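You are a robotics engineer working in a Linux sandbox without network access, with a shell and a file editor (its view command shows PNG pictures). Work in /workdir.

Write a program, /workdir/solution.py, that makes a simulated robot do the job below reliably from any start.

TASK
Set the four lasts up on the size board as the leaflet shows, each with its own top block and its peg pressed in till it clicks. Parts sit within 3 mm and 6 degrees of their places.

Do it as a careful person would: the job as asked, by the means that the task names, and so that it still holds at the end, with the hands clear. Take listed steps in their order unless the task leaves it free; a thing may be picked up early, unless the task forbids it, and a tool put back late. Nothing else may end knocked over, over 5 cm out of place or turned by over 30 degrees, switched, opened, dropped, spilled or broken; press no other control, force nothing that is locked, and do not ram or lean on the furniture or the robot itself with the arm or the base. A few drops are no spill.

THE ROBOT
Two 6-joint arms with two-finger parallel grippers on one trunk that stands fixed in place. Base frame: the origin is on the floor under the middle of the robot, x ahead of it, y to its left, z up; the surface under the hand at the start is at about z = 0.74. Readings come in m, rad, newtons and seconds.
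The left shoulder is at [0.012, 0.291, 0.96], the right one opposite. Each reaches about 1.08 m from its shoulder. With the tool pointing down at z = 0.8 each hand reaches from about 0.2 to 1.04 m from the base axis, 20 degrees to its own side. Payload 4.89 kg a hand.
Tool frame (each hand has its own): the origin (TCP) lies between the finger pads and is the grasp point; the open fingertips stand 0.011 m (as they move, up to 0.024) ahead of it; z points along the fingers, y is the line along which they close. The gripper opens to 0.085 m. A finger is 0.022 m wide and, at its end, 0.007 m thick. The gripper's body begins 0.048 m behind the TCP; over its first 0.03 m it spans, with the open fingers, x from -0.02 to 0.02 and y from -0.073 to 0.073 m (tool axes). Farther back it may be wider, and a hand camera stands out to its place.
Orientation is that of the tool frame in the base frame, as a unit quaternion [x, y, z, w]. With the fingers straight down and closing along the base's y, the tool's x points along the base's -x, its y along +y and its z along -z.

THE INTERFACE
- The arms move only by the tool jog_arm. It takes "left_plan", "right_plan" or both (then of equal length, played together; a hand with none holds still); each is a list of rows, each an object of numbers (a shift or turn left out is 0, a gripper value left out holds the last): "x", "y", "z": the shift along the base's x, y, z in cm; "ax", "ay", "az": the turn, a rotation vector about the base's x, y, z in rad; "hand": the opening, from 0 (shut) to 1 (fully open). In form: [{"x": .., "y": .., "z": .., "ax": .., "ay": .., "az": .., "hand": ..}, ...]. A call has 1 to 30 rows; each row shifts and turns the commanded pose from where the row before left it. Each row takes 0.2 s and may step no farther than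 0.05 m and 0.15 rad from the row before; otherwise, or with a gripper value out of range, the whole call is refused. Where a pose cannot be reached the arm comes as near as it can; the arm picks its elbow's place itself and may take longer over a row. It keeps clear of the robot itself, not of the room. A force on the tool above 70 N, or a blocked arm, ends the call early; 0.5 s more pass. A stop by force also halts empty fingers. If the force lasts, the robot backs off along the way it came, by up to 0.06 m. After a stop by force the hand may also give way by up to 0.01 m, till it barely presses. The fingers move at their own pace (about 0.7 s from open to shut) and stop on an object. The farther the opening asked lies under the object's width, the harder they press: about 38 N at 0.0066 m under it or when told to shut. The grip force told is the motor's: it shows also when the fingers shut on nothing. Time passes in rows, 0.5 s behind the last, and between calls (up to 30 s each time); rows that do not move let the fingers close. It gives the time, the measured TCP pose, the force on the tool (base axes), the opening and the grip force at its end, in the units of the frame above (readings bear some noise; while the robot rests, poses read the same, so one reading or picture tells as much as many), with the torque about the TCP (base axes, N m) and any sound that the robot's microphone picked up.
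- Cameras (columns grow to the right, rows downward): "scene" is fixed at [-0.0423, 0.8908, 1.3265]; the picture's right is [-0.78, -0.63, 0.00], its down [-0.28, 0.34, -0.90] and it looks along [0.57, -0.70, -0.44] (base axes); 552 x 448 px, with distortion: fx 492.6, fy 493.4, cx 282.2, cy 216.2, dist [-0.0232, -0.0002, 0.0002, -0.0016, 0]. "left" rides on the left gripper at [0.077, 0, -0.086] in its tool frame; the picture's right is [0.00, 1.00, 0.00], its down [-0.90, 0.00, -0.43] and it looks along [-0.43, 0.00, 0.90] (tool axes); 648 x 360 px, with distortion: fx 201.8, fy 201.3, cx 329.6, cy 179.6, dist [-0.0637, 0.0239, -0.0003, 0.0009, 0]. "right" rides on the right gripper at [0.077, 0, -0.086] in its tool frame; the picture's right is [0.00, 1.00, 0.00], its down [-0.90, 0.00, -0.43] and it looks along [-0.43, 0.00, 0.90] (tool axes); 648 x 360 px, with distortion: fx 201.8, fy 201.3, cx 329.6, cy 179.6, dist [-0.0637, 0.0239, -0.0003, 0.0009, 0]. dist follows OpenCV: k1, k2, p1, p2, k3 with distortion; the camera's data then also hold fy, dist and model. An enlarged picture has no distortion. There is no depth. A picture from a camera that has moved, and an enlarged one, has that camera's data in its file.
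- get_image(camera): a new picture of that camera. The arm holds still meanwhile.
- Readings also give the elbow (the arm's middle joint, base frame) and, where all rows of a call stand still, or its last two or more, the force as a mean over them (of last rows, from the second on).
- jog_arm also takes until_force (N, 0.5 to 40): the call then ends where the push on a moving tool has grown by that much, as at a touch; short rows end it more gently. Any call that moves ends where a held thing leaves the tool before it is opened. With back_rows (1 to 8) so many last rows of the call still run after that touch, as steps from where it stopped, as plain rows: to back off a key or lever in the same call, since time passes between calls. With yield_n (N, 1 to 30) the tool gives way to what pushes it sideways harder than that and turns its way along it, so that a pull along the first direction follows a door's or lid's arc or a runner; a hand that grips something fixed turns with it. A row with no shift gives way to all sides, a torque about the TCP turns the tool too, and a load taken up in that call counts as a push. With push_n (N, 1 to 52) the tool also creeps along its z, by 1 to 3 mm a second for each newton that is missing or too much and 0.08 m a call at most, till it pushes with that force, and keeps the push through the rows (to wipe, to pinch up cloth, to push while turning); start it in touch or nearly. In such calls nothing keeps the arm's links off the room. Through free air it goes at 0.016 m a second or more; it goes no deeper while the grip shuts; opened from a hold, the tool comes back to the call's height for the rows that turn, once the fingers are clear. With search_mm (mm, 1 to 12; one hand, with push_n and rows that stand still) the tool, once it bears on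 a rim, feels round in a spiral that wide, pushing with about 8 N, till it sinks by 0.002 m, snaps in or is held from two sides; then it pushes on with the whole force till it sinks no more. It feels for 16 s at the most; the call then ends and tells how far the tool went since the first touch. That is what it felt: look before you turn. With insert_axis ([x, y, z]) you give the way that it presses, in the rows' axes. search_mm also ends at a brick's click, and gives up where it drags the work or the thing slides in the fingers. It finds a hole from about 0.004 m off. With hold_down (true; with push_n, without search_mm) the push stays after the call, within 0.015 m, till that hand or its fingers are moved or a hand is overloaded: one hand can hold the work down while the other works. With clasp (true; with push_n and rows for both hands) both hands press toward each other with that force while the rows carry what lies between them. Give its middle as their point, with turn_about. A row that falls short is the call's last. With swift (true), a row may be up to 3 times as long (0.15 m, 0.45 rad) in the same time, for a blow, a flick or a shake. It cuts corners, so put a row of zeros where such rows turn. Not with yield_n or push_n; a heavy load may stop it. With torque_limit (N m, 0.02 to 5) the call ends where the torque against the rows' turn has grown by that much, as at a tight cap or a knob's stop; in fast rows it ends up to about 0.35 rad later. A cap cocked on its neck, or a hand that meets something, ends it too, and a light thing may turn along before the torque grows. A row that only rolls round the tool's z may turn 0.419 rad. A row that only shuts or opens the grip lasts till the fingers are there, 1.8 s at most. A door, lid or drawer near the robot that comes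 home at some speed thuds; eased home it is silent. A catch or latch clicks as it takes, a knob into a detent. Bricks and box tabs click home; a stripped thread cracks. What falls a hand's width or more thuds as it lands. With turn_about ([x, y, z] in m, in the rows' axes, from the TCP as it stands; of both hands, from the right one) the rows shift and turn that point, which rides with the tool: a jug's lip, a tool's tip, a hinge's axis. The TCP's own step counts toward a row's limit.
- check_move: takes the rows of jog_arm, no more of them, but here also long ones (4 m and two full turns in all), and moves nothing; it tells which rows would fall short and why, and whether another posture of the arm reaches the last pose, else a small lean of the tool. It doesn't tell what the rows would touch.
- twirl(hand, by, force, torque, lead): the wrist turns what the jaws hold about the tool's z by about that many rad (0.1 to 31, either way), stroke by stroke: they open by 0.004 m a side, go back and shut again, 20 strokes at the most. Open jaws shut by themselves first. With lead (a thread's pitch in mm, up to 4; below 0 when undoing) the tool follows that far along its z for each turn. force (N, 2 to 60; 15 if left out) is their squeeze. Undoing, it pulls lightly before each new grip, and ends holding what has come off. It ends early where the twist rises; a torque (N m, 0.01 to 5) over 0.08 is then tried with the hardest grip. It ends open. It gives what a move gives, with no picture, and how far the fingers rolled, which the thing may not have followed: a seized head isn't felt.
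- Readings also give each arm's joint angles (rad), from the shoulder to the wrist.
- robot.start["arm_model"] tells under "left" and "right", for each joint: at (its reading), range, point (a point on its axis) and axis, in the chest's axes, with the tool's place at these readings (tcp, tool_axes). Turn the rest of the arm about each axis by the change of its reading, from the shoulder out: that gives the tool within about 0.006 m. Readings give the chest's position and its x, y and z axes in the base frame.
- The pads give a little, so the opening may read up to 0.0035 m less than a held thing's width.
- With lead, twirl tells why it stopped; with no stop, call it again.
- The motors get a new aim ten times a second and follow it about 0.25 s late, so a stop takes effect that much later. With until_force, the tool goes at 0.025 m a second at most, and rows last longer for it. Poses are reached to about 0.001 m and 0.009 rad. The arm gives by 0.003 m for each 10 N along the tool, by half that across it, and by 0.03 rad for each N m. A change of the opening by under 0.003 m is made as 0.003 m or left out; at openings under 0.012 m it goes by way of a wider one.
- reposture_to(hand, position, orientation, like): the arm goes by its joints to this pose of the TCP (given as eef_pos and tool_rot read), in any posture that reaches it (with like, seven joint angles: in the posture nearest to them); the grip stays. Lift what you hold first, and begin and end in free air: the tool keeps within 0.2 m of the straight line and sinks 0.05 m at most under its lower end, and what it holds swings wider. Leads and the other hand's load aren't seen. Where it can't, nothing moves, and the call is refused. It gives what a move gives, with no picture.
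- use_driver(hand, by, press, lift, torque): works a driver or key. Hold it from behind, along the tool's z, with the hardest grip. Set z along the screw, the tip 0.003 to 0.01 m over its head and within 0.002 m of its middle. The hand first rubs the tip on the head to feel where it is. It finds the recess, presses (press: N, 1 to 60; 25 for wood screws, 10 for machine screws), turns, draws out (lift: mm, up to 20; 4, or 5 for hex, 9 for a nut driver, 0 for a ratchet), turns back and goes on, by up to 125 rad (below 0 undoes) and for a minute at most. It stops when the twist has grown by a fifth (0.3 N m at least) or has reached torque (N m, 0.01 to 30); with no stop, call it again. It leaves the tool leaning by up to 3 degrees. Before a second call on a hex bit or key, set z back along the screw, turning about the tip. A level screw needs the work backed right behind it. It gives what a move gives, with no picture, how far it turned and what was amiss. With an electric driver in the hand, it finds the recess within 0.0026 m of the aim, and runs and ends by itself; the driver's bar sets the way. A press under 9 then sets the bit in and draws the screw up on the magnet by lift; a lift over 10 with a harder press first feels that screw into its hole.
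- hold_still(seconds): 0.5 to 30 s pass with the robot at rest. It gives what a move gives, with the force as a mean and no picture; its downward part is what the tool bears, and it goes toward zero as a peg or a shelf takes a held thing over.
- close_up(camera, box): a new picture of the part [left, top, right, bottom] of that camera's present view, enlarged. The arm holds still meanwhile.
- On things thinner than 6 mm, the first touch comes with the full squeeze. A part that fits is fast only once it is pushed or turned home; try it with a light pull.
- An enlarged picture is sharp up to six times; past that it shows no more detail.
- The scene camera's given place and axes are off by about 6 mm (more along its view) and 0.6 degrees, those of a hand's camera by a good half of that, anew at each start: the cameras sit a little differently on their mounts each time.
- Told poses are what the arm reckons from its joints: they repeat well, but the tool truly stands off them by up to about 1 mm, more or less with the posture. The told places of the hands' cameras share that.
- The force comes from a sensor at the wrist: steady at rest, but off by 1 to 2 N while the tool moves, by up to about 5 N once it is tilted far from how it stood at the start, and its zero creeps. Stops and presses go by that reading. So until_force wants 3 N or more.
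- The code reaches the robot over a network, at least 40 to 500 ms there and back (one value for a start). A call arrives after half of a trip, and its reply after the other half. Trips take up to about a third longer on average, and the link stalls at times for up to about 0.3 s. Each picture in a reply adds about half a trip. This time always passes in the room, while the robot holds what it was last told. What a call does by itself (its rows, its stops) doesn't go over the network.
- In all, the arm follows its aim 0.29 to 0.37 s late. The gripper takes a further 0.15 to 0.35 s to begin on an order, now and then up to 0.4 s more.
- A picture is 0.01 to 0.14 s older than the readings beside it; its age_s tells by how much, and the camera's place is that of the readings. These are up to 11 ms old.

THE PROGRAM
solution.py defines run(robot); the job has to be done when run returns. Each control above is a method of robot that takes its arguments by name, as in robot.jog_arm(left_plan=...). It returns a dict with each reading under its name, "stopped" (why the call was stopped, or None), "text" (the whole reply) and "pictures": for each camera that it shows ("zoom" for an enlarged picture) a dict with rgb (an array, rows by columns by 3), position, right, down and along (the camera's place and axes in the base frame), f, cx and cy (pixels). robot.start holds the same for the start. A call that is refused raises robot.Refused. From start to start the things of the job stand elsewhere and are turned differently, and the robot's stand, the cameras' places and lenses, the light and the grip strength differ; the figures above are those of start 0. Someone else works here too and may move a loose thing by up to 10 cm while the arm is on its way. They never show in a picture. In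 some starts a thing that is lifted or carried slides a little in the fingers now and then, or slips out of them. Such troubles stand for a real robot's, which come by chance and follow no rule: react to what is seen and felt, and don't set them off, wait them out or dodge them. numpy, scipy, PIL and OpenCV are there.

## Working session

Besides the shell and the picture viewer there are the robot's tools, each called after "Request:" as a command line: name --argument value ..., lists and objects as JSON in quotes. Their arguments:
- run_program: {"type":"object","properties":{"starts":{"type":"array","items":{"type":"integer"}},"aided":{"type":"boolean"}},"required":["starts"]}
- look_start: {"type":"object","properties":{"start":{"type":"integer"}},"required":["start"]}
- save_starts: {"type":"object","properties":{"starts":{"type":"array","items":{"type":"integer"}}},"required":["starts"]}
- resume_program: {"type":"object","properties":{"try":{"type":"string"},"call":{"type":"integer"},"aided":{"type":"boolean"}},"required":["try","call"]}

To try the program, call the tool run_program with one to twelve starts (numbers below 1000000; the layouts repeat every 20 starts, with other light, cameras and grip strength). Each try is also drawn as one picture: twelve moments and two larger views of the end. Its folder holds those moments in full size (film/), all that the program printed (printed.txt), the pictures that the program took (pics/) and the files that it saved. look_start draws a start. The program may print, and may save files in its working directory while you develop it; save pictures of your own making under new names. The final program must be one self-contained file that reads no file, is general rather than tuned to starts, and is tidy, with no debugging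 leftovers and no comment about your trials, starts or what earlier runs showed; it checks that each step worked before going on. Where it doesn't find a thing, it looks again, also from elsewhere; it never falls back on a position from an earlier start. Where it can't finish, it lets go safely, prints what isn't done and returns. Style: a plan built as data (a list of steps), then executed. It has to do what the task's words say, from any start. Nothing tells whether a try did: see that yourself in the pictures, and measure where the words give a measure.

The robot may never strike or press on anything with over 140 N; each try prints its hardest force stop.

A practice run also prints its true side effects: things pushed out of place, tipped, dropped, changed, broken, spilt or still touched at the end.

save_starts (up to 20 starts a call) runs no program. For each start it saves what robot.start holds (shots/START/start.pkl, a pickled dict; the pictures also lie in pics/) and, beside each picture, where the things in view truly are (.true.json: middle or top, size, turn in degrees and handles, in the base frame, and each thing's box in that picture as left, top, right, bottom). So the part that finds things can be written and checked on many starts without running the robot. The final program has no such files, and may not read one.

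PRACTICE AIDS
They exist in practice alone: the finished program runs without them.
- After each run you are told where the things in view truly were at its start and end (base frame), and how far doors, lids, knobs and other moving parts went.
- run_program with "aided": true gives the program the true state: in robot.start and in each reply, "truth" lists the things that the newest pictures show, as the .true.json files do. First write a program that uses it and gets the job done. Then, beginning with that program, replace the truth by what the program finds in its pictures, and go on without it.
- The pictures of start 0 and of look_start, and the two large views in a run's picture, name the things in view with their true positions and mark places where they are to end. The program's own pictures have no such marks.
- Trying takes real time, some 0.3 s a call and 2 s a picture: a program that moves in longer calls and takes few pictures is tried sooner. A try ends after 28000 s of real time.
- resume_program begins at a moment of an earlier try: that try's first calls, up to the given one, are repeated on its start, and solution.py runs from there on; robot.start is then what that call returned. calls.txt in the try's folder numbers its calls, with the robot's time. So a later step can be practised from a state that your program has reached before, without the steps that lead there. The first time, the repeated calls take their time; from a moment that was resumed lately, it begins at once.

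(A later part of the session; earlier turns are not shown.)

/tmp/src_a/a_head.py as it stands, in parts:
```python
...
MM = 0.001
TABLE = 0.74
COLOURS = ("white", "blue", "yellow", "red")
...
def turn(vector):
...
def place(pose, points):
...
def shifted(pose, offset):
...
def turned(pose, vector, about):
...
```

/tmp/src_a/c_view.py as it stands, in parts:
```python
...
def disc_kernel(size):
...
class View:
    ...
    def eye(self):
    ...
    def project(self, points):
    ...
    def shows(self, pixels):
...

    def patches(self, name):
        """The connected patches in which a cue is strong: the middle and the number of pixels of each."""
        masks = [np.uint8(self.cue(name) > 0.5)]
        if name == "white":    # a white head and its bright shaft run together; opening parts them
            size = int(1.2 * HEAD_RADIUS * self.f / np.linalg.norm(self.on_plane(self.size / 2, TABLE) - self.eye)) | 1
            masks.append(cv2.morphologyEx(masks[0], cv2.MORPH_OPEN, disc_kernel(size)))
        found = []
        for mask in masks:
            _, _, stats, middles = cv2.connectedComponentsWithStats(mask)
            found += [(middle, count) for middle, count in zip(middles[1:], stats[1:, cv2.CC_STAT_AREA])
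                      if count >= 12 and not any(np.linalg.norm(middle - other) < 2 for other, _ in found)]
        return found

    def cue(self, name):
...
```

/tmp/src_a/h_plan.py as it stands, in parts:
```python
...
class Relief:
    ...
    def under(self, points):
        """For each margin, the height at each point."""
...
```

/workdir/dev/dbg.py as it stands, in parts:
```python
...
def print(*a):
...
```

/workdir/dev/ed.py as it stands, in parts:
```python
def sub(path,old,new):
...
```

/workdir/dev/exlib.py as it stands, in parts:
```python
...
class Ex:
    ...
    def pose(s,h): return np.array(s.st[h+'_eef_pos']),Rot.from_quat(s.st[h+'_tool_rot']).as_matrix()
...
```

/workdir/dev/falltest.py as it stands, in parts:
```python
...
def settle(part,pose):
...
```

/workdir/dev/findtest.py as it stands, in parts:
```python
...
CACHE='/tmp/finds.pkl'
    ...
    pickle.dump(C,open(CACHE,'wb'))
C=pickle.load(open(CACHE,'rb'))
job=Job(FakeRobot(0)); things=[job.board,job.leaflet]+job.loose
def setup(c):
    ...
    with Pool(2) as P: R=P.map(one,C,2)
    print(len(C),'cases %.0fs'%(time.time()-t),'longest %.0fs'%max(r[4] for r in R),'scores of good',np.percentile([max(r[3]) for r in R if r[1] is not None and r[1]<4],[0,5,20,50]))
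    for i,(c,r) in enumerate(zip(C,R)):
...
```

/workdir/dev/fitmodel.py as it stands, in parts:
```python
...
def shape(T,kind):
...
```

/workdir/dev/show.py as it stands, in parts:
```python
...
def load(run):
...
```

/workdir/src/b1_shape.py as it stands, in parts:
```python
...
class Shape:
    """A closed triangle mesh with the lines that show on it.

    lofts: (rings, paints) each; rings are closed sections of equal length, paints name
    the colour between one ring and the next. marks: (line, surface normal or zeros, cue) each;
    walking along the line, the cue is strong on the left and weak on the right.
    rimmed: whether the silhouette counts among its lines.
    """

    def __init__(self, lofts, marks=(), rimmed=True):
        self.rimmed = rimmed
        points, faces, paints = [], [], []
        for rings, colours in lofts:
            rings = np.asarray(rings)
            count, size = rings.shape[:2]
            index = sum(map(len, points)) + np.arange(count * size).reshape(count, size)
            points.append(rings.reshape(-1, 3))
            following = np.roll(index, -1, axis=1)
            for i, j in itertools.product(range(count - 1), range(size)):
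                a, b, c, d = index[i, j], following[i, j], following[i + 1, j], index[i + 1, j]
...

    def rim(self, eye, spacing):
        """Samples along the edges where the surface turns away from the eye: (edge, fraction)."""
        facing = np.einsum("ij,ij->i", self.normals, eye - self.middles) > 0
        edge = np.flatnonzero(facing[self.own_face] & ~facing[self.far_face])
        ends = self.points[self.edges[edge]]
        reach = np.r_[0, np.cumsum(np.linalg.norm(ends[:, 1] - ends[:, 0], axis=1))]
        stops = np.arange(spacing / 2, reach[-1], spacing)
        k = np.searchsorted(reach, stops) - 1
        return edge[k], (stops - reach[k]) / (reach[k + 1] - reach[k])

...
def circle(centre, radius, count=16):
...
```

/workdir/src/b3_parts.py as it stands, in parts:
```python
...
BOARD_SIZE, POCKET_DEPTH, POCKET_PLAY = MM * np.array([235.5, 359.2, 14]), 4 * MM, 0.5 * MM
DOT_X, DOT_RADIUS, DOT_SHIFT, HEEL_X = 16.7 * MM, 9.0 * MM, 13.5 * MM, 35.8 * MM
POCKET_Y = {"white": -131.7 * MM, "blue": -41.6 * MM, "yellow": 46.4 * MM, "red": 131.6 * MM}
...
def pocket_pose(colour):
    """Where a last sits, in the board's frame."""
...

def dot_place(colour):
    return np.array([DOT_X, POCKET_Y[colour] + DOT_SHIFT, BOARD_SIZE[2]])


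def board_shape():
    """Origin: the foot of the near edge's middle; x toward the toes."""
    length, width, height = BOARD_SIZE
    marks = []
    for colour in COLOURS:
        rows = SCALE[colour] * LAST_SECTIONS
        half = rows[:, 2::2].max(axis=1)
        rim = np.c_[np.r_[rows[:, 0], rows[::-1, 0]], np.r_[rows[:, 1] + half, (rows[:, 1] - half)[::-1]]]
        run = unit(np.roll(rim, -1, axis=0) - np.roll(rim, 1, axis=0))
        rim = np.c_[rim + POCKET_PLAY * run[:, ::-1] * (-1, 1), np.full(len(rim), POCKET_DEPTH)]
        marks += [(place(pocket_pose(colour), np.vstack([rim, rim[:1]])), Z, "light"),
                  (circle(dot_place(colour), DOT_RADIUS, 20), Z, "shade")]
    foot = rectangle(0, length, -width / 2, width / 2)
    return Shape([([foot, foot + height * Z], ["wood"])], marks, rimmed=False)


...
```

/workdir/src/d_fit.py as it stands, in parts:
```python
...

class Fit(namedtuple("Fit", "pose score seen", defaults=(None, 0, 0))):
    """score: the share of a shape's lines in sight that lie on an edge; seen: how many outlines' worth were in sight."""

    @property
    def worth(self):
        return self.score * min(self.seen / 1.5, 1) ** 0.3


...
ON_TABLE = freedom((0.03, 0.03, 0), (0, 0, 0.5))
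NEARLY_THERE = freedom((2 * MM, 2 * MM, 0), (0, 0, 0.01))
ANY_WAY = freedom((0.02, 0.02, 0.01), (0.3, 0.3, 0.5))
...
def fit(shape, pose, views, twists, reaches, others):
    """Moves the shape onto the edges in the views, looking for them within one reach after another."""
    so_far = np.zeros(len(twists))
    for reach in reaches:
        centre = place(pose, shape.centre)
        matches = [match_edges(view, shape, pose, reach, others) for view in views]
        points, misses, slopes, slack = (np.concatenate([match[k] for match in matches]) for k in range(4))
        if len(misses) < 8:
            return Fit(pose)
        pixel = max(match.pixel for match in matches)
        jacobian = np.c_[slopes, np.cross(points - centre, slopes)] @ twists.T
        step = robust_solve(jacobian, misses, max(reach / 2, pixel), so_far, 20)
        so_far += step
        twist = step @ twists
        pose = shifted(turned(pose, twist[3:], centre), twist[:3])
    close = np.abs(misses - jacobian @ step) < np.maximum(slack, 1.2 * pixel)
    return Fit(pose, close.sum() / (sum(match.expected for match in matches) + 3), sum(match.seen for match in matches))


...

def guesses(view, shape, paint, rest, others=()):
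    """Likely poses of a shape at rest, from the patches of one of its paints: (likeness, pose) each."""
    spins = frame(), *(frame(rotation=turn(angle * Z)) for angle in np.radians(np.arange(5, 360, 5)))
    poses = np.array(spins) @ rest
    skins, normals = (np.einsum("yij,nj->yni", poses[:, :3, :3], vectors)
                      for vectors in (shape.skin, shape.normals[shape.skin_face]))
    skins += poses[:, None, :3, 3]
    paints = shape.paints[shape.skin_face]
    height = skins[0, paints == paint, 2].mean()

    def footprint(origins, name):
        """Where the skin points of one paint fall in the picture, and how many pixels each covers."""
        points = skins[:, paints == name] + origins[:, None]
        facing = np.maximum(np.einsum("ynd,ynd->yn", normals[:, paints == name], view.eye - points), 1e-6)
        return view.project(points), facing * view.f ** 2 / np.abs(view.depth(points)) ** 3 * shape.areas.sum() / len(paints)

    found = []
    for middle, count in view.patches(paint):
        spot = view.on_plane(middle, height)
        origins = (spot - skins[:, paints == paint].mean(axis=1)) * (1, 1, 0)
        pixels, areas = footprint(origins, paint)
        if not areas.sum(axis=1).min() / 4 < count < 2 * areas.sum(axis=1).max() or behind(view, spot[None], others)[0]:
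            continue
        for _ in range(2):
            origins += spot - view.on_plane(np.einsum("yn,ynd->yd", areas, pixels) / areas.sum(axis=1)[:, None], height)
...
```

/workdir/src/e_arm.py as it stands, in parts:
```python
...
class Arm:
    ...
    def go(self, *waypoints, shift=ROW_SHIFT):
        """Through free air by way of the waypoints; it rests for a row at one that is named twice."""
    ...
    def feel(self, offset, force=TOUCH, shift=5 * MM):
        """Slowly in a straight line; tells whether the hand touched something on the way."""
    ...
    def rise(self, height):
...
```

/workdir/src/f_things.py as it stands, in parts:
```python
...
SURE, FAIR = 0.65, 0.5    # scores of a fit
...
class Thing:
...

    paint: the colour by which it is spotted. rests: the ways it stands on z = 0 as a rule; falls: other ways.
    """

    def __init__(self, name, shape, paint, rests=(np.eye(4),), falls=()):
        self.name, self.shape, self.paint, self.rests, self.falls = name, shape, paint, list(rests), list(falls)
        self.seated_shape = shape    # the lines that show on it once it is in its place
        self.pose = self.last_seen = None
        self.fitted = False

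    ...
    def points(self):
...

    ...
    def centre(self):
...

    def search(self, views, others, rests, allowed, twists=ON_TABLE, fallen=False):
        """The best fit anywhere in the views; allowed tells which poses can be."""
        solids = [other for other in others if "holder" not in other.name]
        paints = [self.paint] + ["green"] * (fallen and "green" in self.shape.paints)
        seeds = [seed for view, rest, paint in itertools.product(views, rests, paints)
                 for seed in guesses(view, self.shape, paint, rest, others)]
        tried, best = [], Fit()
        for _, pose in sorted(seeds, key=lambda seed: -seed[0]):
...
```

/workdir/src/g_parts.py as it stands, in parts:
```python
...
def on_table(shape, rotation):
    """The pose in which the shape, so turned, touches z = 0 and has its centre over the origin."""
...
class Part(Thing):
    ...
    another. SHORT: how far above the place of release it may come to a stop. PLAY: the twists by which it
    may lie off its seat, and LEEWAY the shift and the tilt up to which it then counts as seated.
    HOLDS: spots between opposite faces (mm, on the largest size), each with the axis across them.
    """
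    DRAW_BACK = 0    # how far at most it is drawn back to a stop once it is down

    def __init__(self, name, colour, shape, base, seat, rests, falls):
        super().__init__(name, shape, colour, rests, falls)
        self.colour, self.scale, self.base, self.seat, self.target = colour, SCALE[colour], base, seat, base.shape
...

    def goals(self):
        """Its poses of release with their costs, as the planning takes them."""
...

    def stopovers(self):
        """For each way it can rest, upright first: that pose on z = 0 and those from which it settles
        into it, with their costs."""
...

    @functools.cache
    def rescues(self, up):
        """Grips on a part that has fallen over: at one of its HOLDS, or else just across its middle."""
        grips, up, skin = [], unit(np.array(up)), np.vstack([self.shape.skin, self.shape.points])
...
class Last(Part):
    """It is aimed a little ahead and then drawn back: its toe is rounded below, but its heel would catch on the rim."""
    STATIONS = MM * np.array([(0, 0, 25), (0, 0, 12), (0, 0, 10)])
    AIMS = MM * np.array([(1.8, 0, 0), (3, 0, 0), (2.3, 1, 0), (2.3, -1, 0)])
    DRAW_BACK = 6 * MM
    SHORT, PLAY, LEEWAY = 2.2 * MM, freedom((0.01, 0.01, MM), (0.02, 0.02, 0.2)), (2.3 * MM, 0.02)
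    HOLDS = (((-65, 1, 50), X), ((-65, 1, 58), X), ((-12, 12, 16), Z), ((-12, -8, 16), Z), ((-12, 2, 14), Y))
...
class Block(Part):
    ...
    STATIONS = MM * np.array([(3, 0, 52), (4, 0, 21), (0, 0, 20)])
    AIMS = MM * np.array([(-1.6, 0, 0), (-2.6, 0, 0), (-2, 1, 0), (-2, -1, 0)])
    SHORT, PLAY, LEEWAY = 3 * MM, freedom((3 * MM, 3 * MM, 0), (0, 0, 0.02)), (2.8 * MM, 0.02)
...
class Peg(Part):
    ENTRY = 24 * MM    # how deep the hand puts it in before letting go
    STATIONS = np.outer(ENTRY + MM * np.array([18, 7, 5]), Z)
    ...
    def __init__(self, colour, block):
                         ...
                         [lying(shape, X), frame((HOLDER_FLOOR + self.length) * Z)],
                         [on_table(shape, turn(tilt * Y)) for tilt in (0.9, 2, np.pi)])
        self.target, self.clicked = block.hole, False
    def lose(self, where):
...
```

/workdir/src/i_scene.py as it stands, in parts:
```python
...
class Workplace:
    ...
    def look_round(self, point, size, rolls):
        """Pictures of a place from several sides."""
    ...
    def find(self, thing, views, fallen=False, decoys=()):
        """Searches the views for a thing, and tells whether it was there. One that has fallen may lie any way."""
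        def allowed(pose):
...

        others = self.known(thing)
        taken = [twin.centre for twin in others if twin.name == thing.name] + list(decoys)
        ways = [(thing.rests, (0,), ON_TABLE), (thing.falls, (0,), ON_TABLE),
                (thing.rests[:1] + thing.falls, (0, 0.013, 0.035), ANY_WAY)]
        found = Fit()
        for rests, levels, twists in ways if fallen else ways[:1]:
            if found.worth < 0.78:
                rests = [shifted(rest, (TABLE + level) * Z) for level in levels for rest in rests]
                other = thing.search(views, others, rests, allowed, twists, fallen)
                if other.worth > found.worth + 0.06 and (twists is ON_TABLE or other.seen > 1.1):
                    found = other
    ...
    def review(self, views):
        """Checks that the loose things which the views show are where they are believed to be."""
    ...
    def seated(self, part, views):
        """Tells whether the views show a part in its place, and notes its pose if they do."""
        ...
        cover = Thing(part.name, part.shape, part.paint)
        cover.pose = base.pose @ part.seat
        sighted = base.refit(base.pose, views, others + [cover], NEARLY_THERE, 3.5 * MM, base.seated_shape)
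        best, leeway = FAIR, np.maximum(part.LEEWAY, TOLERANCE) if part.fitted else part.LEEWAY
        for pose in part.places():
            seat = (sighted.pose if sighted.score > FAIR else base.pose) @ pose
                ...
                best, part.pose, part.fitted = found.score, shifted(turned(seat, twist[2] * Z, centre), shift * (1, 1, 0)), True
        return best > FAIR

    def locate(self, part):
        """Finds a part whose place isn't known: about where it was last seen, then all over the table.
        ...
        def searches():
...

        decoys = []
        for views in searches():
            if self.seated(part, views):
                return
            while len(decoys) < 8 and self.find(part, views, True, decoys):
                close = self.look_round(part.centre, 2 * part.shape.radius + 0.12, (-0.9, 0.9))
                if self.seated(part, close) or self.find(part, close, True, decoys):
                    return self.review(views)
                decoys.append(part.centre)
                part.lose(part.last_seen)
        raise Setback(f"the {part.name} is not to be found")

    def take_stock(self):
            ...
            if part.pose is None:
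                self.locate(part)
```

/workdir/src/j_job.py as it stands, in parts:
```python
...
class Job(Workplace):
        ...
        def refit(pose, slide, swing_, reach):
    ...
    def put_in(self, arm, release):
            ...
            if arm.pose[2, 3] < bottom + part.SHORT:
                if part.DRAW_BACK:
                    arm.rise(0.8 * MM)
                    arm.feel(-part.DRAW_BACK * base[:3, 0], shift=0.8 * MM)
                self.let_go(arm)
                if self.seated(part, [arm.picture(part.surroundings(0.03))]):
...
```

View /workdir/pics/a.png

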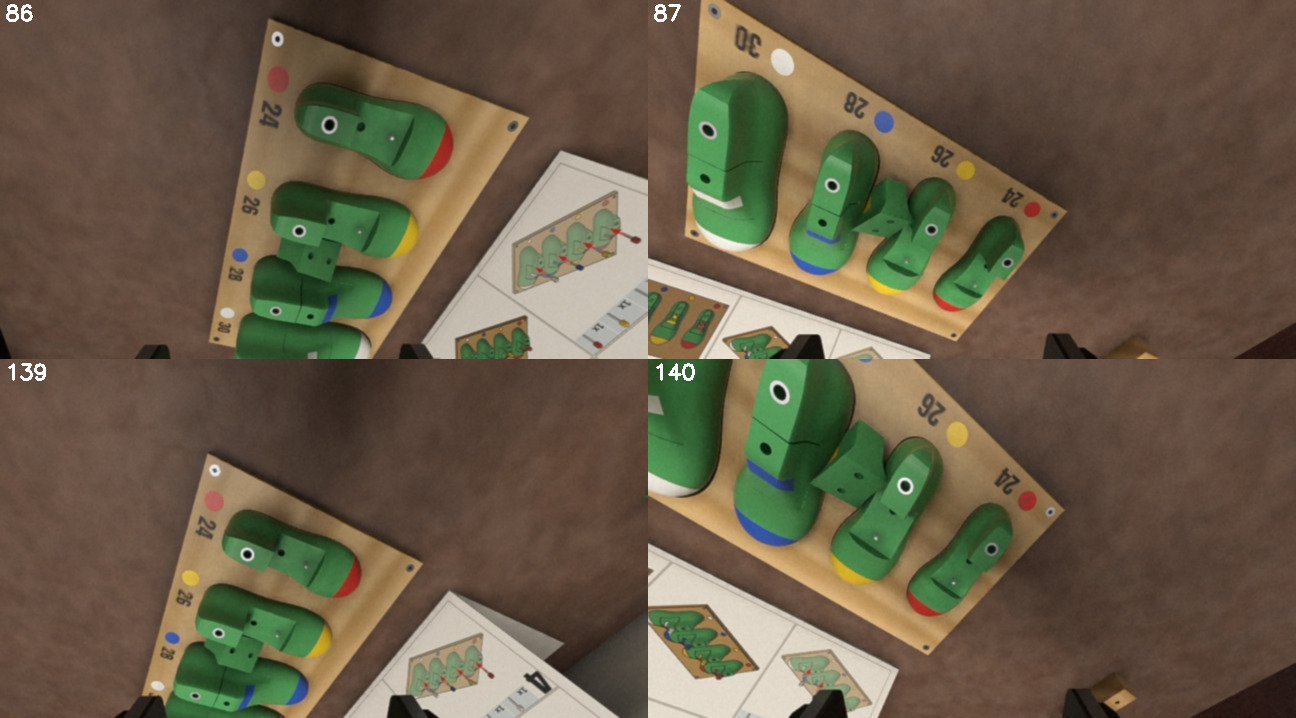

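```bash
cd /workdir && cp -r src /tmp/src_b && python3 - <<'E'
import sys; sys.path.insert(0,'dev')
from ed import sub
sub('c_view.py','''    def patches(self, name):
        """The connected patches in which a cue is strong: the middle and the number of pixels of each."""
        masks = [np.uint8(self.cue(name) > 0.5)]
''','''    def patches(self, name, others):
        """The connected patches in which a cue is strong: the middle and the number of pixels of each.
        Green that the other things account for is left out."""
        masks = [np.uint8(self.cue(name) > 0.5)]
        if name == "green":
            for thing in (thing for thing in others if name in thing.shape.paints):
                for corners in np.int32(np.rint(self.project(thing.points)))[thing.shape.faces]:
                    cv2.fillConvexPoly(masks[0], corners, 0)
            masks[0] = cv2.morphologyEx(masks[0], cv2.MORPH_OPEN, disc_kernel(5))
''')
sub('d_fit.py','''class Fit(namedtuple("Fit", "pose score seen", defaults=(None, 0, 0))):
    """score: the share of a shape's lines in sight that lie on an edge; seen: how many outlines' worth were in sight."""

    @property
    def worth(self):
        return self.score * min(self.seen / 1.5, 1) ** 0.3
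''','''class Fit(namedtuple("Fit", "pose score seen matched", defaults=(None, 0, 0, 0))):
    """score: the share of a shape's lines in sight that lie on an edge; matched: how many points on them do;
    seen: how many outlines' worth were in sight."""

    @property
    def worth(self):
        """For choosing between fits of one shape to the same views."""
        return self.score * self.matched ** 0.3
''')
sub('d_fit.py','''    close = np.abs(misses - jacobian @ step) < np.maximum(slack, 1.2 * pixel)
    return Fit(pose, close.sum() / (sum(match.expected for match in matches) + 3), sum(match.seen for match in matches))
''','''    matched = np.sum(np.abs(misses - jacobian @ step) < np.maximum(slack, 1.2 * pixel))
    expected, seen = sum(match.expected for match in matches), sum(match.seen for match in matches)
    return Fit(pose, matched / (expected + 3), seen, matched)
''')
sub('d_fit.py','''def guesses(view, shape, paint, rest, others=()):
    """Likely poses of a shape at rest, from the patches of one of its paints: (likeness, pose) each."""''','''def guesses(view, shape, paint, patches, rest, others):
    """Likely poses of a shape at rest, from patches of one of its paints: (likeness, pose) each."""''')
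sub('d_fit.py','for middle, count in view.patches(paint):','for middle, count in patches:')
sub('f_things.py','''    def search(self, views, others, rests, allowed, twists=ON_TABLE, fallen=False):
        """The best fit anywhere in the views; allowed tells which poses can be."""
        solids = [other for other in others if "holder" not in other.name]
        paints = [self.paint] + ["green"] * (fallen and "green" in self.shape.paints)
        seeds = [seed for view, rest, paint in itertools.product(views, rests, paints)
                 for seed in guesses(view, self.shape, paint, rest, others)]
''','''    def mishaps(self):
        """Poses in which it is apt to get stuck."""
        return []

    def search(self, views, others, rests, allowed, twists=ON_TABLE, fallen=False):
        """The best fit anywhere in the views; allowed tells which poses can be."""
        solids = [other for other in others if "holder" not in other.name]
        paints = [self.paint] + ["green"] * (fallen and "green" in self.shape.paints)
        seeds = [(np.inf, pose) for pose in self.mishaps() if twists is ANY_WAY]
        for view, paint in itertools.product(views, paints):
            patches = view.patches(paint, others)
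            seeds += [seed for rest in rests for seed in guesses(view, self.shape, paint, patches, rest, others)]
''')
sub('g_parts.py','''    def stopovers(self):
        """For each way it can rest, upright first''','''    def mishaps(self):
        """Cocked, just above its seat."""
        if not self.base.fitted:
            return []
        seat = shifted(self.base.pose @ self.seat, 7 * MM * Z)
        return [turned(seat, seat[:3, :3] @ (roll, pitch, 0), place(seat, self.shape.centre))
                for roll, pitch in itertools.product((0, -0.3, 0.3), repeat=2)]

    def stopovers(self):
        """For each way it can rest, upright first''')
sub('i_scene.py','''            if found.worth < 0.78:
                rests = [shifted(rest, (TABLE + level) * Z) for level in levels for rest in rests]
                other = thing.search(views, others, rests, allowed, twists, fallen)
                if other.worth > found.worth + 0.06 and''','''            if found.score < 0.78 or found.seen < 1.1:
                rests = [shifted(rest, (TABLE + level) * Z) for level in levels for rest in rests]
                other = thing.search(views, others, rests, allowed, twists, fallen)
                if other.worth > 1.08 * found.worth and''')
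s=open('dev/findtest.py').read()
s=s.replace("C=pickle.load(open(CACHE,'rb'))\n","C=pickle.load(open(CACHE,'rb')); C=list({(c[0],tuple(c[1]),c[3]):c for c in C}.values())\n")
s=s.replace("    print(len(C),","    pickle.dump(R,open('/tmp/findres.pkl','wb'))\n    print(len(C),")
open('dev/findtest.py','w').write(s)
E
cd dev && time python3 findtest.py 2>&1 | cut -c1-150 | tail -40
```

```text
228 cases 331s longest 15s scores of good [0.6   0.743 0.83  0.89 ]
82 021_start66 113 blue peg found err 329 tilt 176 [0.69, 0.66, 0.69] ([0.459, -0.358, 0.746], 84)
103 021_start69 108 yellow peg found err 5 tilt 94 [0.34, 0.39, 0.87] ([0.634, 0.106, 0.76], 84)
110 021_start70 63 blue top block MISSED None [0.0, 0.0, 0.49] ([0.572, 0.03, 0.753], 142)
111 021_start70 66 blue top block MISSED None [0.0, 0.0, 0.37] ([0.572, 0.03, 0.753], 142)
121 021_start70 129 blue peg found None [0.31, 0.33, 0.59] None
122 021_start70 134 blue peg found None [0.33, 0.38, 0.77] None
123 021_start70 136 blue peg found None [0.38, 0.0, 0.67] None
124 021_start70 138 blue peg found None [0.35, 0.44, 0.55] None
125 021_start70 140 blue peg found None [0.36, 0.47, 0.69] None
126 021_start70 142 blue peg found None [0.47, 0.34, 0.67] None
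127 021_start70 144 blue peg found None [0.34, 0.37, 0.56] None
128 021_start70 146 blue peg found None [0.35, 0.39, 0.52] None
129 021_start70 148 blue peg found None [0.36, 0.0, 0.66] None
133 021_start72 56 white top block found err 5 tilt 13 [0.0, 0.0, 0.72] ([0.6, -0.083, 0.813], 21)
165 023_start62 102 yellow top block found err 2 tilt 123 [0.0, 0.0, 0.67] ([0.552, 0.044, 0.77], 138)
167 023_start62 139 yellow top block found err 3 tilt 123 [0.0, 0.0, 0.65] ([0.552, 0.044, 0.77], 138)
170 023_start62 154 yellow top block found err 1 tilt 121 [0.0, 0.0, 0.66] ([0.552, 0.044, 0.77], 138)
192 023_start73 136 blue peg found err 11 tilt 105 [0.34, 0.39, 0.81] ([0.644, 0.015, 0.76], 84)
194 023_start73 146 blue peg found err 4 tilt 94 [0.64, 0.66, 0.77] ([0.449, 0.029, 0.746], 84)
205 023_start74 109 red top block found err 5 tilt 100 [0.09, 0.17, 0.74] ([0.563, 0.098, 0.792], 85)
208 023_start74 134 white peg found err 38 tilt 156 [0.54, 0.5, 0.62] ([0.308, -0.143, 0.746], 84)
212 023_start74 186 white peg found err 22 tilt 52 [0.61, 0.75, 0.78] ([0.362, -0.126, 0.746], 85)
214 023_start74 201 white peg found err 13 tilt 111 [0.68, 0.62, 0.76] ([0.563, -0.324, 0.746], 85)
225 023_start78 131 blue peg found err 13 tilt 180 [0.34, 0.36, 0.71] ([0.655, 0.051, 0.787], 180)
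real	5m31.721s
user	10m53.636s
sys	0m1.726s
```

```bash
cd /workdir && cat dev/findshow.py | cut -c1-200; cd dev && python3 findshow.py 214 212 82 110 | cut -c1-200
```

```text
from findtest import *
ims=[]
for i in map(int,sys.argv[1:]):
    c=C[i]; part,V=setup(c); F=[]
    old=Thing.search
    def search(self,*a,**k): f=old(self,*a,**k); F.append(f); return f
    Thing.search=search; job.find(part,V,True); Thing.search=old
    row=[]
    for v in V[:2]:
        for f in (F[0],F[-1]):
            if f.pose is None: row.append(np.zeros((260,260,3),np.uint8)); continue
            ctr=v.project(place(f.pose,part.shape.centre)); half=int(max(part.shape.radius*1.6*v.f/v.depth(place(f.pose,part.shape.centre)),30))
            im=cv2.getRectSubPix(draw(v,[]),(2*half,2*half),tuple(map(float,np.clip(ctr,0,v.size)))); im=cv2.resize(im,(260,260),interpolation=cv2.INTER_CUBIC)
            for p in v.outline(part.shape,f.pose,2*MM)[1]: cv2.circle(im,tuple(np.int32((p-ctr+half)*130/half)),1,(255,0,255),-1)
            cv2.putText(im,'%d %.2f'%(i,f.score),(3,14),0,0.5,(255,255,255),1); row.append(im)
    ims.append(np.hstack(row))
if len(ims)%2: ims.append(0*ims[0])
cv2.imwrite('/workdir/pics/a.png',np.vstack([np.hstack(ims[k:k+2]) for k in range(0,len(ims),2)])[...,::-1])
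```

View /workdir/pics/a.png

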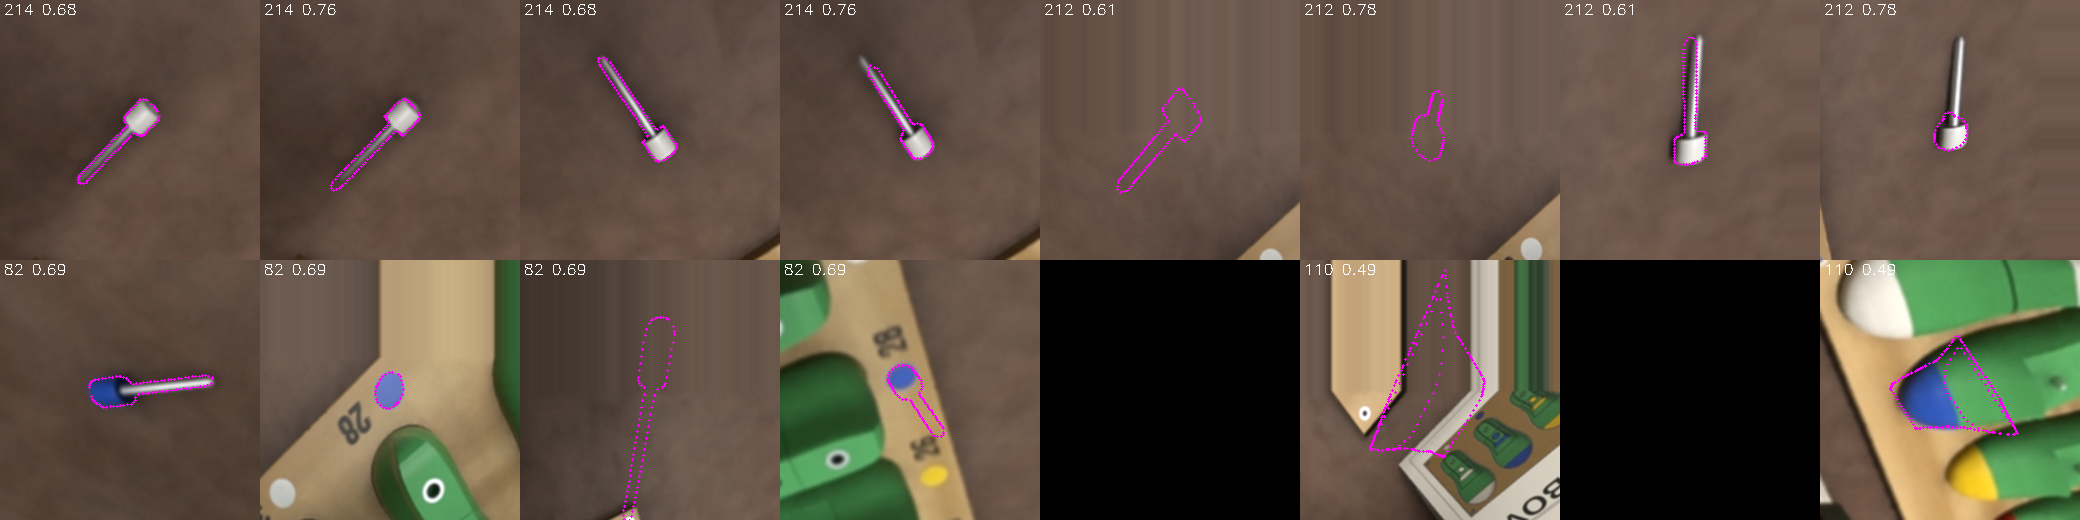

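```bash
cd /workdir && python3 - <<'E'
import sys; sys.path.insert(0,'dev')
from ed import sub
sub('c_view.py','''        Green that the other things account for is left out."""
        masks = [np.uint8(self.cue(name) > 0.5)]
        if name == "green":
            for thing in (thing for thing in others if name in thing.shape.paints):
                for corners in np.int32(np.rint(self.project(thing.points)))[thing.shape.faces]:
                    cv2.fillConvexPoly(masks[0], corners, 0)
            masks[0] = cv2.morphologyEx(masks[0], cv2.MORPH_OPEN, disc_kernel(5))
''','''        What the other things account for is left out."""
        known = np.zeros(self.size[::-1], np.uint8)
        for thing in others:
            for corners in thing.shape.painted(name):
                cv2.fillConvexPoly(known, np.int32(np.rint(self.project(place(thing.pose, corners)))), 1)
        masks = [np.uint8((self.cue(name) > 0.5) > cv2.dilate(known, disc_kernel(5)))]
''')
sub('b1_shape.py','''    rimmed: whether the silhouette counts among its lines.
    """

    def __init__(self, lofts, marks=(), rimmed=True):
        self.rimmed = rimmed
''','''    rimmed: whether the silhouette counts among its lines. decals: (polygon, paint) each.
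    """

    def __init__(self, lofts, marks=(), rimmed=True, decals=()):
        self.rimmed, self.decals = rimmed, decals
''')
sub('b1_shape.py','''    def rim(self, eye, spacing):''','''    def painted(self, paint):
        """The polygons on it that have that paint."""
        return [*self.points[self.faces[self.paints == paint]], *(spot for spot, name in self.decals if name == paint)]

    def rim(self, eye, spacing):''')
sub('b3_parts.py','''def dot_place(colour):
    return np.array([DOT_X, POCKET_Y[colour] + DOT_SHIFT, BOARD_SIZE[2]])


''','')
sub('b3_parts.py','''    marks = []
    for colour in COLOURS:
''','''    dots = [(circle((DOT_X, POCKET_Y[colour] + DOT_SHIFT, height), DOT_RADIUS, 20), colour) for colour in COLOURS]
    marks = [(dot, Z, "shade") for dot, _ in dots]
    for colour in COLOURS:
''')
sub('b3_parts.py','''        marks += [(place(pocket_pose(colour), np.vstack([rim, rim[:1]])), Z, "light"),
                  (circle(dot_place(colour), DOT_RADIUS, 20), Z, "shade")]
''','''        marks.append((place(pocket_pose(colour), np.vstack([rim, rim[:1]])), Z, "light"))
''')
sub('b3_parts.py','["wood"])], marks, rimmed=False)','["wood"])], marks, rimmed=False, decals=dots)')
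sub('f_things.py','''    paint: the colour by which it is spotted. rests: the ways it stands on z = 0 as a rule; falls: other ways.
    """

    def __init__(self, name, shape, paint, rests=(np.eye(4),), falls=()):
        self.name, self.shape, self.paint, self.rests, self.falls = name, shape, paint, list(rests), list(falls)
''','''    paint: the colour by which it is spotted. rests: the ways it stands on z = 0 as a rule; falls: other ways;
    leanings: ways in which it needs something to lean on.
    """

    def __init__(self, name, shape, paint, rests=(np.eye(4),), falls=(), leanings=()):
        self.name, self.shape, self.paint = name, shape, paint
        self.rests, self.falls, self.leanings = list(rests), list(falls), list(leanings)
''')
sub('g_parts.py','''    def __init__(self, name, colour, shape, base, seat, rests, falls):
        super().__init__(name, shape, colour, rests, falls)''','''    def __init__(self, name, colour, shape, base, seat, *postures):
        super().__init__(name, shape, colour, *postures)''')
sub('g_parts.py','''                         [on_table(shape, turn(tilt * Y)) for tilt in (0.9, 2, np.pi)])''','''                         [on_table(shape, turn(np.pi * Y))], [on_table(shape, turn(tilt * Y)) for tilt in (0.9, 2)])''')
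sub('i_scene.py','''        others = self.known(thing)
        taken = [twin.centre for twin in others if twin.name == thing.name] + list(decoys)
        ways = [(thing.rests, (0,), ON_TABLE), (thing.falls, (0,), ON_TABLE),
                (thing.rests[:1] + thing.falls, (0, 0.013, 0.035), ANY_WAY)]
        found = Fit()
        for rests, levels, twists in ways if fallen else ways[:1]:
            if found.score < 0.78 or found.seen < 1.1:
                rests = [shifted(rest, (TABLE + level) * Z) for level in levels for rest in rests]
                other = thing.search(views, others, rests, allowed, twists, fallen)
''','''        def propped(pose):
            return allowed(pose) and relief.under(place(pose, thing.shape.skin))[2].max() > TABLE + MM

        others, relief = self.known(thing), self.relief(thing) if fallen else None
        taken = [twin.centre for twin in others if twin.name == thing.name] + list(decoys)
        ways = [(thing.rests, (0,), allowed, ON_TABLE), (thing.falls, (0,), allowed, ON_TABLE),
                (thing.rests[:1] + thing.falls + thing.leanings, (0, 0.013, 0.035), propped, ANY_WAY)]
        found = Fit()
        for rests, levels, possible, twists in ways if fallen else ways[:1]:
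            if found.score < 0.78 or found.seen < 1.1:
                rests = [shifted(rest, (TABLE + level) * Z) for level in levels for rest in rests]
                other = thing.search(views, others, rests, possible, twists, fallen)
''')
E
grep -n dot_place src/*.py; cp /tmp/findres.pkl /tmp/findres_old.pkl; cd dev && time python3 findtest.py 2>&1 | cut -c1-150 | tail -40
```

```text
228 cases 298s longest 15s scores of good [0.6   0.68  0.818 0.89 ]
103 021_start69 108 yellow peg found err 5 tilt 94 [0.34, 0.0, 0.87] ([0.634, 0.106, 0.76], 84)
110 021_start70 63 blue top block MISSED None [0.0, 0.0, 0.39] ([0.572, 0.03, 0.753], 142)
111 021_start70 66 blue top block MISSED None [0.0, 0.0, 0.0] ([0.572, 0.03, 0.753], 142)
119 021_start70 116 white peg found err 163 tilt 104 [0.56, 0.41, 0.73] ([0.555, -0.037, 0.746], 84)
121 021_start70 129 blue peg found None [0.35, 0.0, 0.77] None
122 021_start70 134 blue peg found None [0.33, 0.0, 0.77] None
123 021_start70 136 blue peg found None [0.33, 0.0, 0.73] None
124 021_start70 138 blue peg found None [0.33, 0.0, 0.73] None
125 021_start70 140 blue peg found None [0.35, 0.0, 0.74] None
126 021_start70 142 blue peg found None [0.31, 0.0, 0.69] None
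127 021_start70 144 blue peg found None [0.32, 0.0, 0.72] None
128 021_start70 146 blue peg found None [0.32, 0.0, 0.74] None
129 021_start70 148 blue peg found None [0.35, 0.0, 0.7] None
133 021_start72 56 white top block found err 5 tilt 13 [0.0, 0.0, 0.72] ([0.6, -0.083, 0.813], 21)
165 023_start62 102 yellow top block found err 2 tilt 121 [0.0, 0.0, 0.68] ([0.552, 0.044, 0.77], 138)
167 023_start62 139 yellow top block found err 2 tilt 123 [0.0, 0.0, 0.67] ([0.552, 0.044, 0.77], 138)
172 023_start62 191 yellow top block found err 2 tilt 123 [0.0, 0.0, 0.67] ([0.552, 0.044, 0.77], 138)
192 023_start73 136 blue peg found err 11 tilt 105 [0.32, 0.0, 0.81] ([0.644, 0.015, 0.76], 84)
205 023_start74 109 red top block found err 5 tilt 100 [0.0, 0.0, 0.75] ([0.563, 0.098, 0.792], 85)
208 023_start74 134 white peg found err 5 tilt 84 [0.54, 0.39, 0.51] ([0.308, -0.143, 0.746], 84)
225 023_start78 131 blue peg found err 13 tilt 180 [0.34, 0.0, 0.71] ([0.655, 0.051, 0.787], 180)
real	4m58.925s
user	9m48.491s
sys	0m1.747s
```

```bash
cd /workdir/dev && python3 findshow.py 119 122 192 225 103 208 | cut -c1-200
```

```text
(no output)
```

View /workdir/pics/a.png

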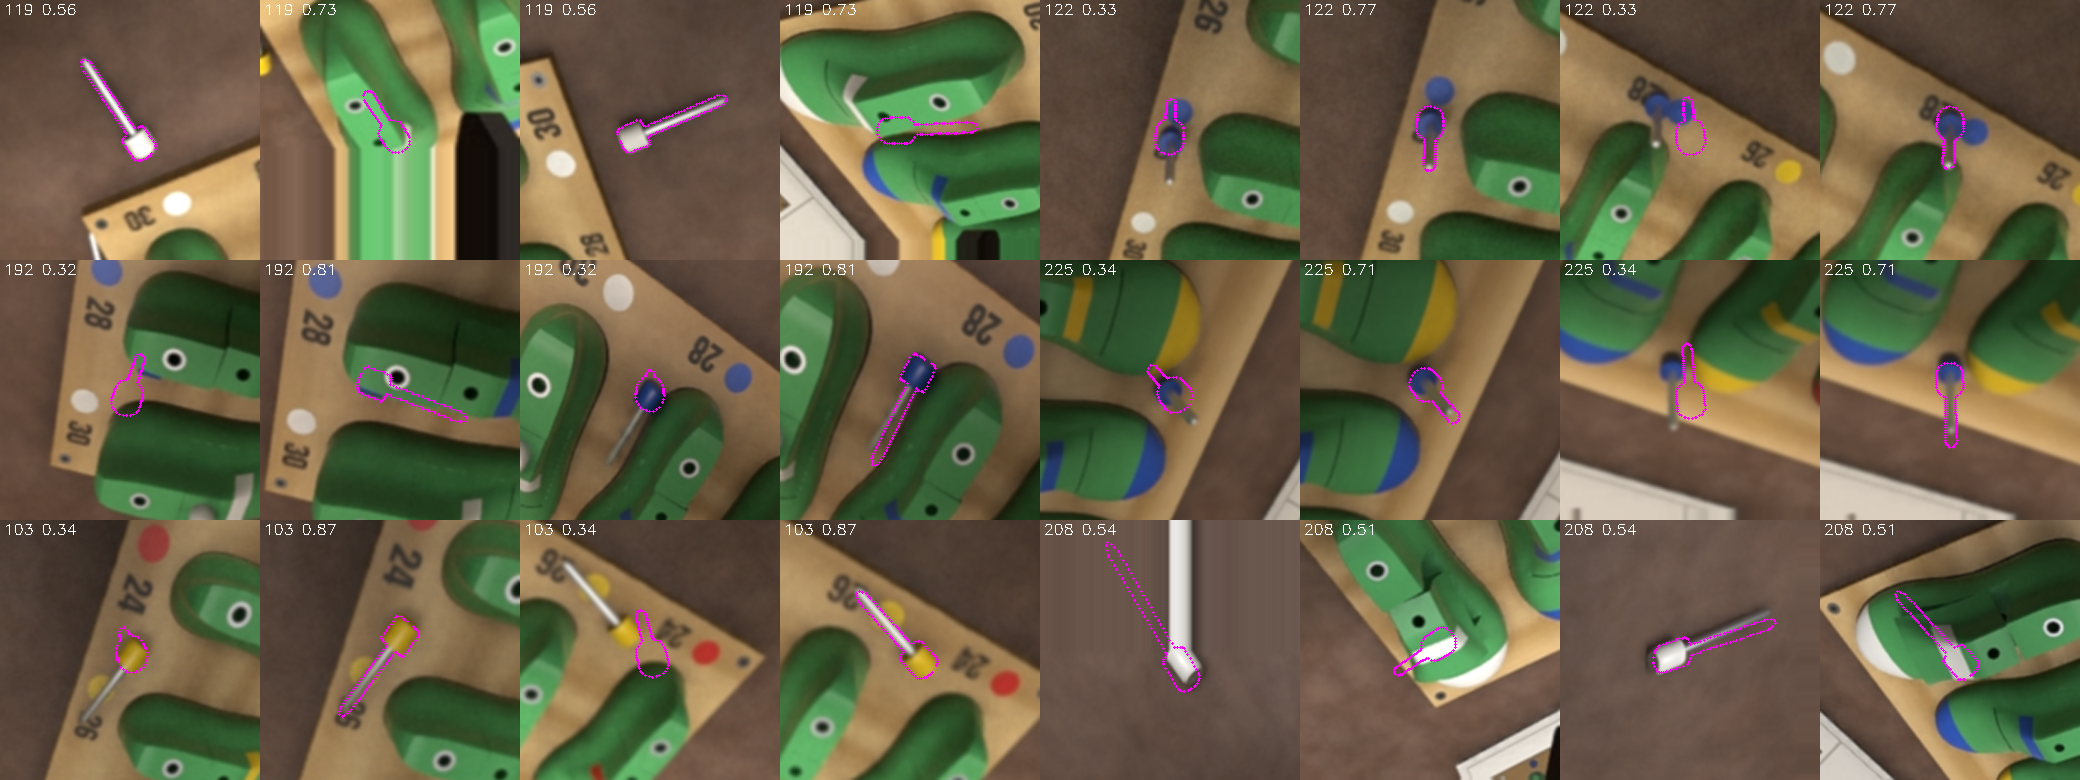

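```bash
cd /workdir && python3 - <<'E'
import sys; sys.path.insert(0,'dev')
from ed import sub
sub('i_scene.py','''        ways = [(thing.rests, (0,), allowed, ON_TABLE), (thing.falls, (0,), allowed, ON_TABLE),
                (thing.rests[:1] + thing.falls + thing.leanings, (0, 0.013, 0.035), propped, ANY_WAY)]
        found = Fit()
        for rests, levels, possible, twists in ways if fallen else ways[:1]:
            if found.score < 0.78 or found.seen < 1.1:
                rests = [shifted(rest, (TABLE + level) * Z) for level in levels for rest in rests]
                other = thing.search(views, others, rests, possible, twists, fallen)
                if other.worth > 1.08 * found.worth and (twists is ON_TABLE or other.seen > 1.1):
                    found = other
''','''        ways = [(thing.rests, (0,), allowed, ON_TABLE), (thing.falls, (0,), allowed, ON_TABLE),
                (thing.rests[:1] + thing.falls, (BOARD_SIZE[2],), propped, ON_TABLE),
                (thing.rests[:1] + thing.falls + thing.leanings, (0, 0.013, 0.035), propped, ANY_WAY)]
        found = Fit()
        for rests, levels, possible, twists in ways if fallen else ways[:1]:
            if found.score < 0.78 or found.seen < 1.1:
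                rests = [shifted(rest, (TABLE + level) * Z) for level in levels for rest in rests]
                other = thing.search(views, others, rests, possible, twists, fallen)
                margin, least_seen = (1.08, 0) if twists is ON_TABLE else (1.14, 1.1)
                if other.worth > margin * found.worth and other.seen > least_seen:
                    found = other
''')
# seated: only views that hold the whole seat; a bar for each kind
sub('i_scene.py','''        cover.pose = base.pose @ part.seat
        sighted = base.refit(base.pose, views, others + [cover], NEARLY_THERE, 3.5 * MM, base.seated_shape)
        best, leeway = FAIR, np.maximum''','''        cover.pose = base.pose @ part.seat
        views = [view for view in views if view.shows(view.project(cover.centre))]
        sighted = base.refit(base.pose, views, others + [cover], NEARLY_THERE, 3.5 * MM, base.seated_shape)
        best, leeway = part.LIKENESS, np.maximum''')
sub('i_scene.py','        return best > FAIR\n','        return best > part.LIKENESS\n')
sub('i_scene.py','''        decoys = []
        for views in searches():
            if self.seated(part, views):
                return
            while len(decoys) < 8 and self.find(part, views, True, decoys):
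                close = self.look_round(part.centre, 2 * part.shape.radius + 0.12, (-0.9, 0.9))
                if self.seated(part, close) or self.find(part, close, True, decoys):
                    return self.review(views)
                decoys.append(part.centre)
                part.lose(part.last_seen)
''','''        def confirmed():
            spot = part.centre
            part.lose(part.last_seen)
            close = self.look_round(spot, 2 * part.shape.radius + 0.12, (-0.9, 0.9))
            found = self.seated(part, close) or self.find(part, close, True, decoys)
            decoys.append(spot)
            return found

        decoys = []
        for views in searches():
            if self.seated(part, views) and confirmed():
                return
            while len(decoys) < 8 and self.find(part, views, True, decoys):
                if confirmed():
                    return self.review(views)
''')
sub('g_parts.py','''    may lie off its seat, and LEEWAY the shift and the tilt up to which it then counts as seated.
''','''    may lie off its seat, LEEWAY the shift and the tilt up to which it then counts as seated, and
    LIKENESS the least score for that.
''')
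sub('g_parts.py','''    DRAW_BACK = 0    # how far at most it is drawn back to a stop once it is down
''','''    LIKENESS = 0.58
''')
sub('g_parts.py','''    ENTRY = 24 * MM ''','''    LIKENESS = FAIR
    ENTRY = 24 * MM ''')
sub('g_parts.py','''    def goals(self):''','''    def settle(self, arm):
        """What the hand does between putting it in and letting go."""

    def goals(self):''')
sub('g_parts.py','''    """It is aimed a little ahead and then drawn back: its toe is rounded below, but its heel would catch on the rim."""''',
'''    """It is aimed a little ahead: its toe is rounded below, but its heel would catch on the pocket's rim."""''')
sub('g_parts.py','''    DRAW_BACK = 6 * MM
''','')
sub('g_parts.py','''    @functools.cache
    def upright_grips(self):
        """Best by the waist''','''    def settle(self, arm):
        """Draws it back to the pocket's wall, then leaves it a little room to give way to its block."""
        ahead = self.base.pose[:3, 0]
        arm.rise(0.8 * MM)
        arm.feel(-9 * MM * ahead, shift=0.8 * MM)
        arm.feel(1.5 * MM * ahead)

    @functools.cache
    def upright_grips(self):
        """Best by the waist''')
sub('g_parts.py','AIMS = MM * np.array([(-1.6, 0, 0), (-2.6, 0, 0), (-2, 1, 0), (-2, -1, 0)])','AIMS = MM * np.array([(-1.4, 0, 0), (-0.6, 0, 0), (-2.4, 0, 0), (-1.2, 1, 0), (-1.2, -1, 0)])')
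sub('j_job.py','''                if part.DRAW_BACK:
                    arm.rise(0.8 * MM)
                    arm.feel(-part.DRAW_BACK * base[:3, 0], shift=0.8 * MM)
''','''                part.settle(arm)
''')
sub('j_job.py','''        self.locate(part)
        for last in self.lasts:
            if last.fitted and min(math.dist(last.centre[:2], point[:2]) for point in (where, part.centre)) < 0.15:
''','''        self.locate(part)
        spots = (where[:2], part.centre[:2])
        for last in self.lasts:
            if last.fitted and min(math.dist(last.centre[:2], spot) for spot in spots) < 0.15:
''')
E
grep -h "STOP" runs/02[13]*/dbg.txt | cut -c1-110 | sort | uniq -c | sort -rn | head -5; grep -n -B3 -A12 "STOP" runs/023_start73/dbg.txt | head -24 | cut -c1-150; sed -n 36,48p runs/023_start73/calls.txt | cut -c1-200;  cd dev && time python3 findtest.py 2>&1 | cut -c1-150 | grep -v "found None"
```

```text
      1   STOP stopped in row 9 (left hand): the held thing left the tool; the commanded pose is now the  [0.72 0.28 0
      1   STOP stopped in row 9 (left hand): the held thing left the tool; the commanded pose is now the  [0.71 0.29 0
      1   STOP stopped in row 8 (left hand): the held thing left the tool; the commanded pose is now the  [0.67 0.12 0
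      1   STOP stopped in row 8 (left hand): the held thing left the tool; the commanded pose is now the  [0.54 0.23 0
      1   STOP stopped in row 5 (right hand): the held thing left the tool; the commanded pose is now the [0.42 0.05 0
1-== white last left cost 0.3 tilt 0 cam t w 58 [0.57 0.45 0.76] t 82.3 call 36
2-  #17 confirm last 0.92 1.00 0.8 0.3 0 0 0 -0.1
3:  STOP stopped in row 4 (left hand): the held thing left the tool; the commanded pose is now the  [0.57 0.45 0.81] t 112.2
4-Setback: the left hand did not get where it was sent (stopped in row 4 (left hand): the held thing left the tool; the commanded pose is now the meas
5-  feel put_down True left 56.1 [-0.4  0.1  1.3]
6-  find white last True [18, 19] ([0.511, 0.508, 0.762], 'up', array([0., 0., 1.]))
7-  find white last True [20, 21] ([0.511, 0.508, 0.762], 'up', array([0., 0., 1.]))
8-== white last left cost 0.5 tilt 0 cam t w 58 [0.51 0.51 0.76] t 149.9 call 62
9-  #22 confirm last 0.86 1.00 -0.4 0.3 0 0 0 -0.2
10-  #23 hold 0.86/0.86 0.3 -0.2 0.3 0 0.1 0.1 open 57.1 
11-  DROP white last [0.67 0.01 0.82]
12-Setback: forced
13-  #24 seated white last NO base 0.83 own 0.18 2.3 -1.6 -3.1 0.4 3.5 1
14-  find white last True [24, 25] ([0.664, -0.007, 0.776], 'up', array([-0.  , -0.01,  1.  ]))
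15-  #26 seated white last NO base 0.85 own 0.16 1.2 -1.3 -1.8 0 3.2 1.3
--
26-  #32 seated white last True base 0.93 own 0.79 0.9 0 -2 0.1 -0.4 0.6
27-== blue last right cost 0.3 tilt 0 cam t w 54 [ 0.66 -0.16  0.76] t 249.1 call 105
28-  #33 confirm last 0.89 1.00 1.3 -0.4 0 0 0 -0.1
29:  STOP stopped in row 4 (right hand): the held thing left the tool; the commanded pose is now the [ 0.66 -0.16  0.81] t 266.6
30-Setback: the right hand did not get where it was sent (stopped in row 4 (right hand): the held thing left the tool; the commanded pose is now the m
31-  #34 seated blue last NO base 0.97 own 0.07 1.5 -4.6 1.2 -1.6 -2.9 0
32-  find blue last True [34, 35] ([0.665, -0.149, 0.76], 'up', array([0., 0., 1.]))
33-  find blue last True [36, 37] ([0.665, -0.149, 0.76], 'up', array([0., 0., 1.]))
36 82.4 s close_up
37 93.1 s jog_arm
38 94.3 s jog_arm
39 95.6 s jog_arm
40 102.3 s jog_arm
41 103.2 s jog_arm
42 103.4 s close_up
43 104.6 s jog_arm
44 108.3 s jog_arm
45 110.4 s jog_arm
46 112.2 s jog_arm
47 113.1 s jog_arm
48 120.5 s jog_arm
228 cases 355s longest 19s scores of good [0.6  0.68 0.81 0.89]
110 021_start70 63 blue top block MISSED None [0.0, 0.0, 0.0, 0.39] ([0.572, 0.03, 0.753], 142)
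111 021_start70 66 blue top block MISSED None [0.0, 0.0, 0.0, 0.0] ([0.572, 0.03, 0.753], 142)
119 021_start70 116 white peg found err 163 tilt 104 [0.56, 0.41, 0.42, 0.73] ([0.555, -0.037, 0.746], 84)
133 021_start72 56 white top block found err 5 tilt 13 [0.0, 0.0, 0.2, 0.72] ([0.6, -0.083, 0.813], 21)
165 023_start62 102 yellow top block found err 2 tilt 121 [0.0, 0.0, 0.61, 0.68] ([0.552, 0.044, 0.77], 138)
167 023_start62 139 yellow top block found err 2 tilt 123 [0.0, 0.0, 0.56, 0.67] ([0.552, 0.044, 0.77], 138)
172 023_start62 191 yellow top block found err 2 tilt 123 [0.0, 0.0, 0.64, 0.67] ([0.552, 0.044, 0.77], 138)
205 023_start74 109 red top block found err 5 tilt 100 [0.0, 0.0, 0.6, 0.75] ([0.563, 0.098, 0.792], 85)
208 023_start74 134 white peg found err 5 tilt 84 [0.54, 0.39, 0.44, 0.51] ([0.308, -0.143, 0.746], 84)
real	5m56.155s
user	11m41.688s
sys	0m2.115s
```

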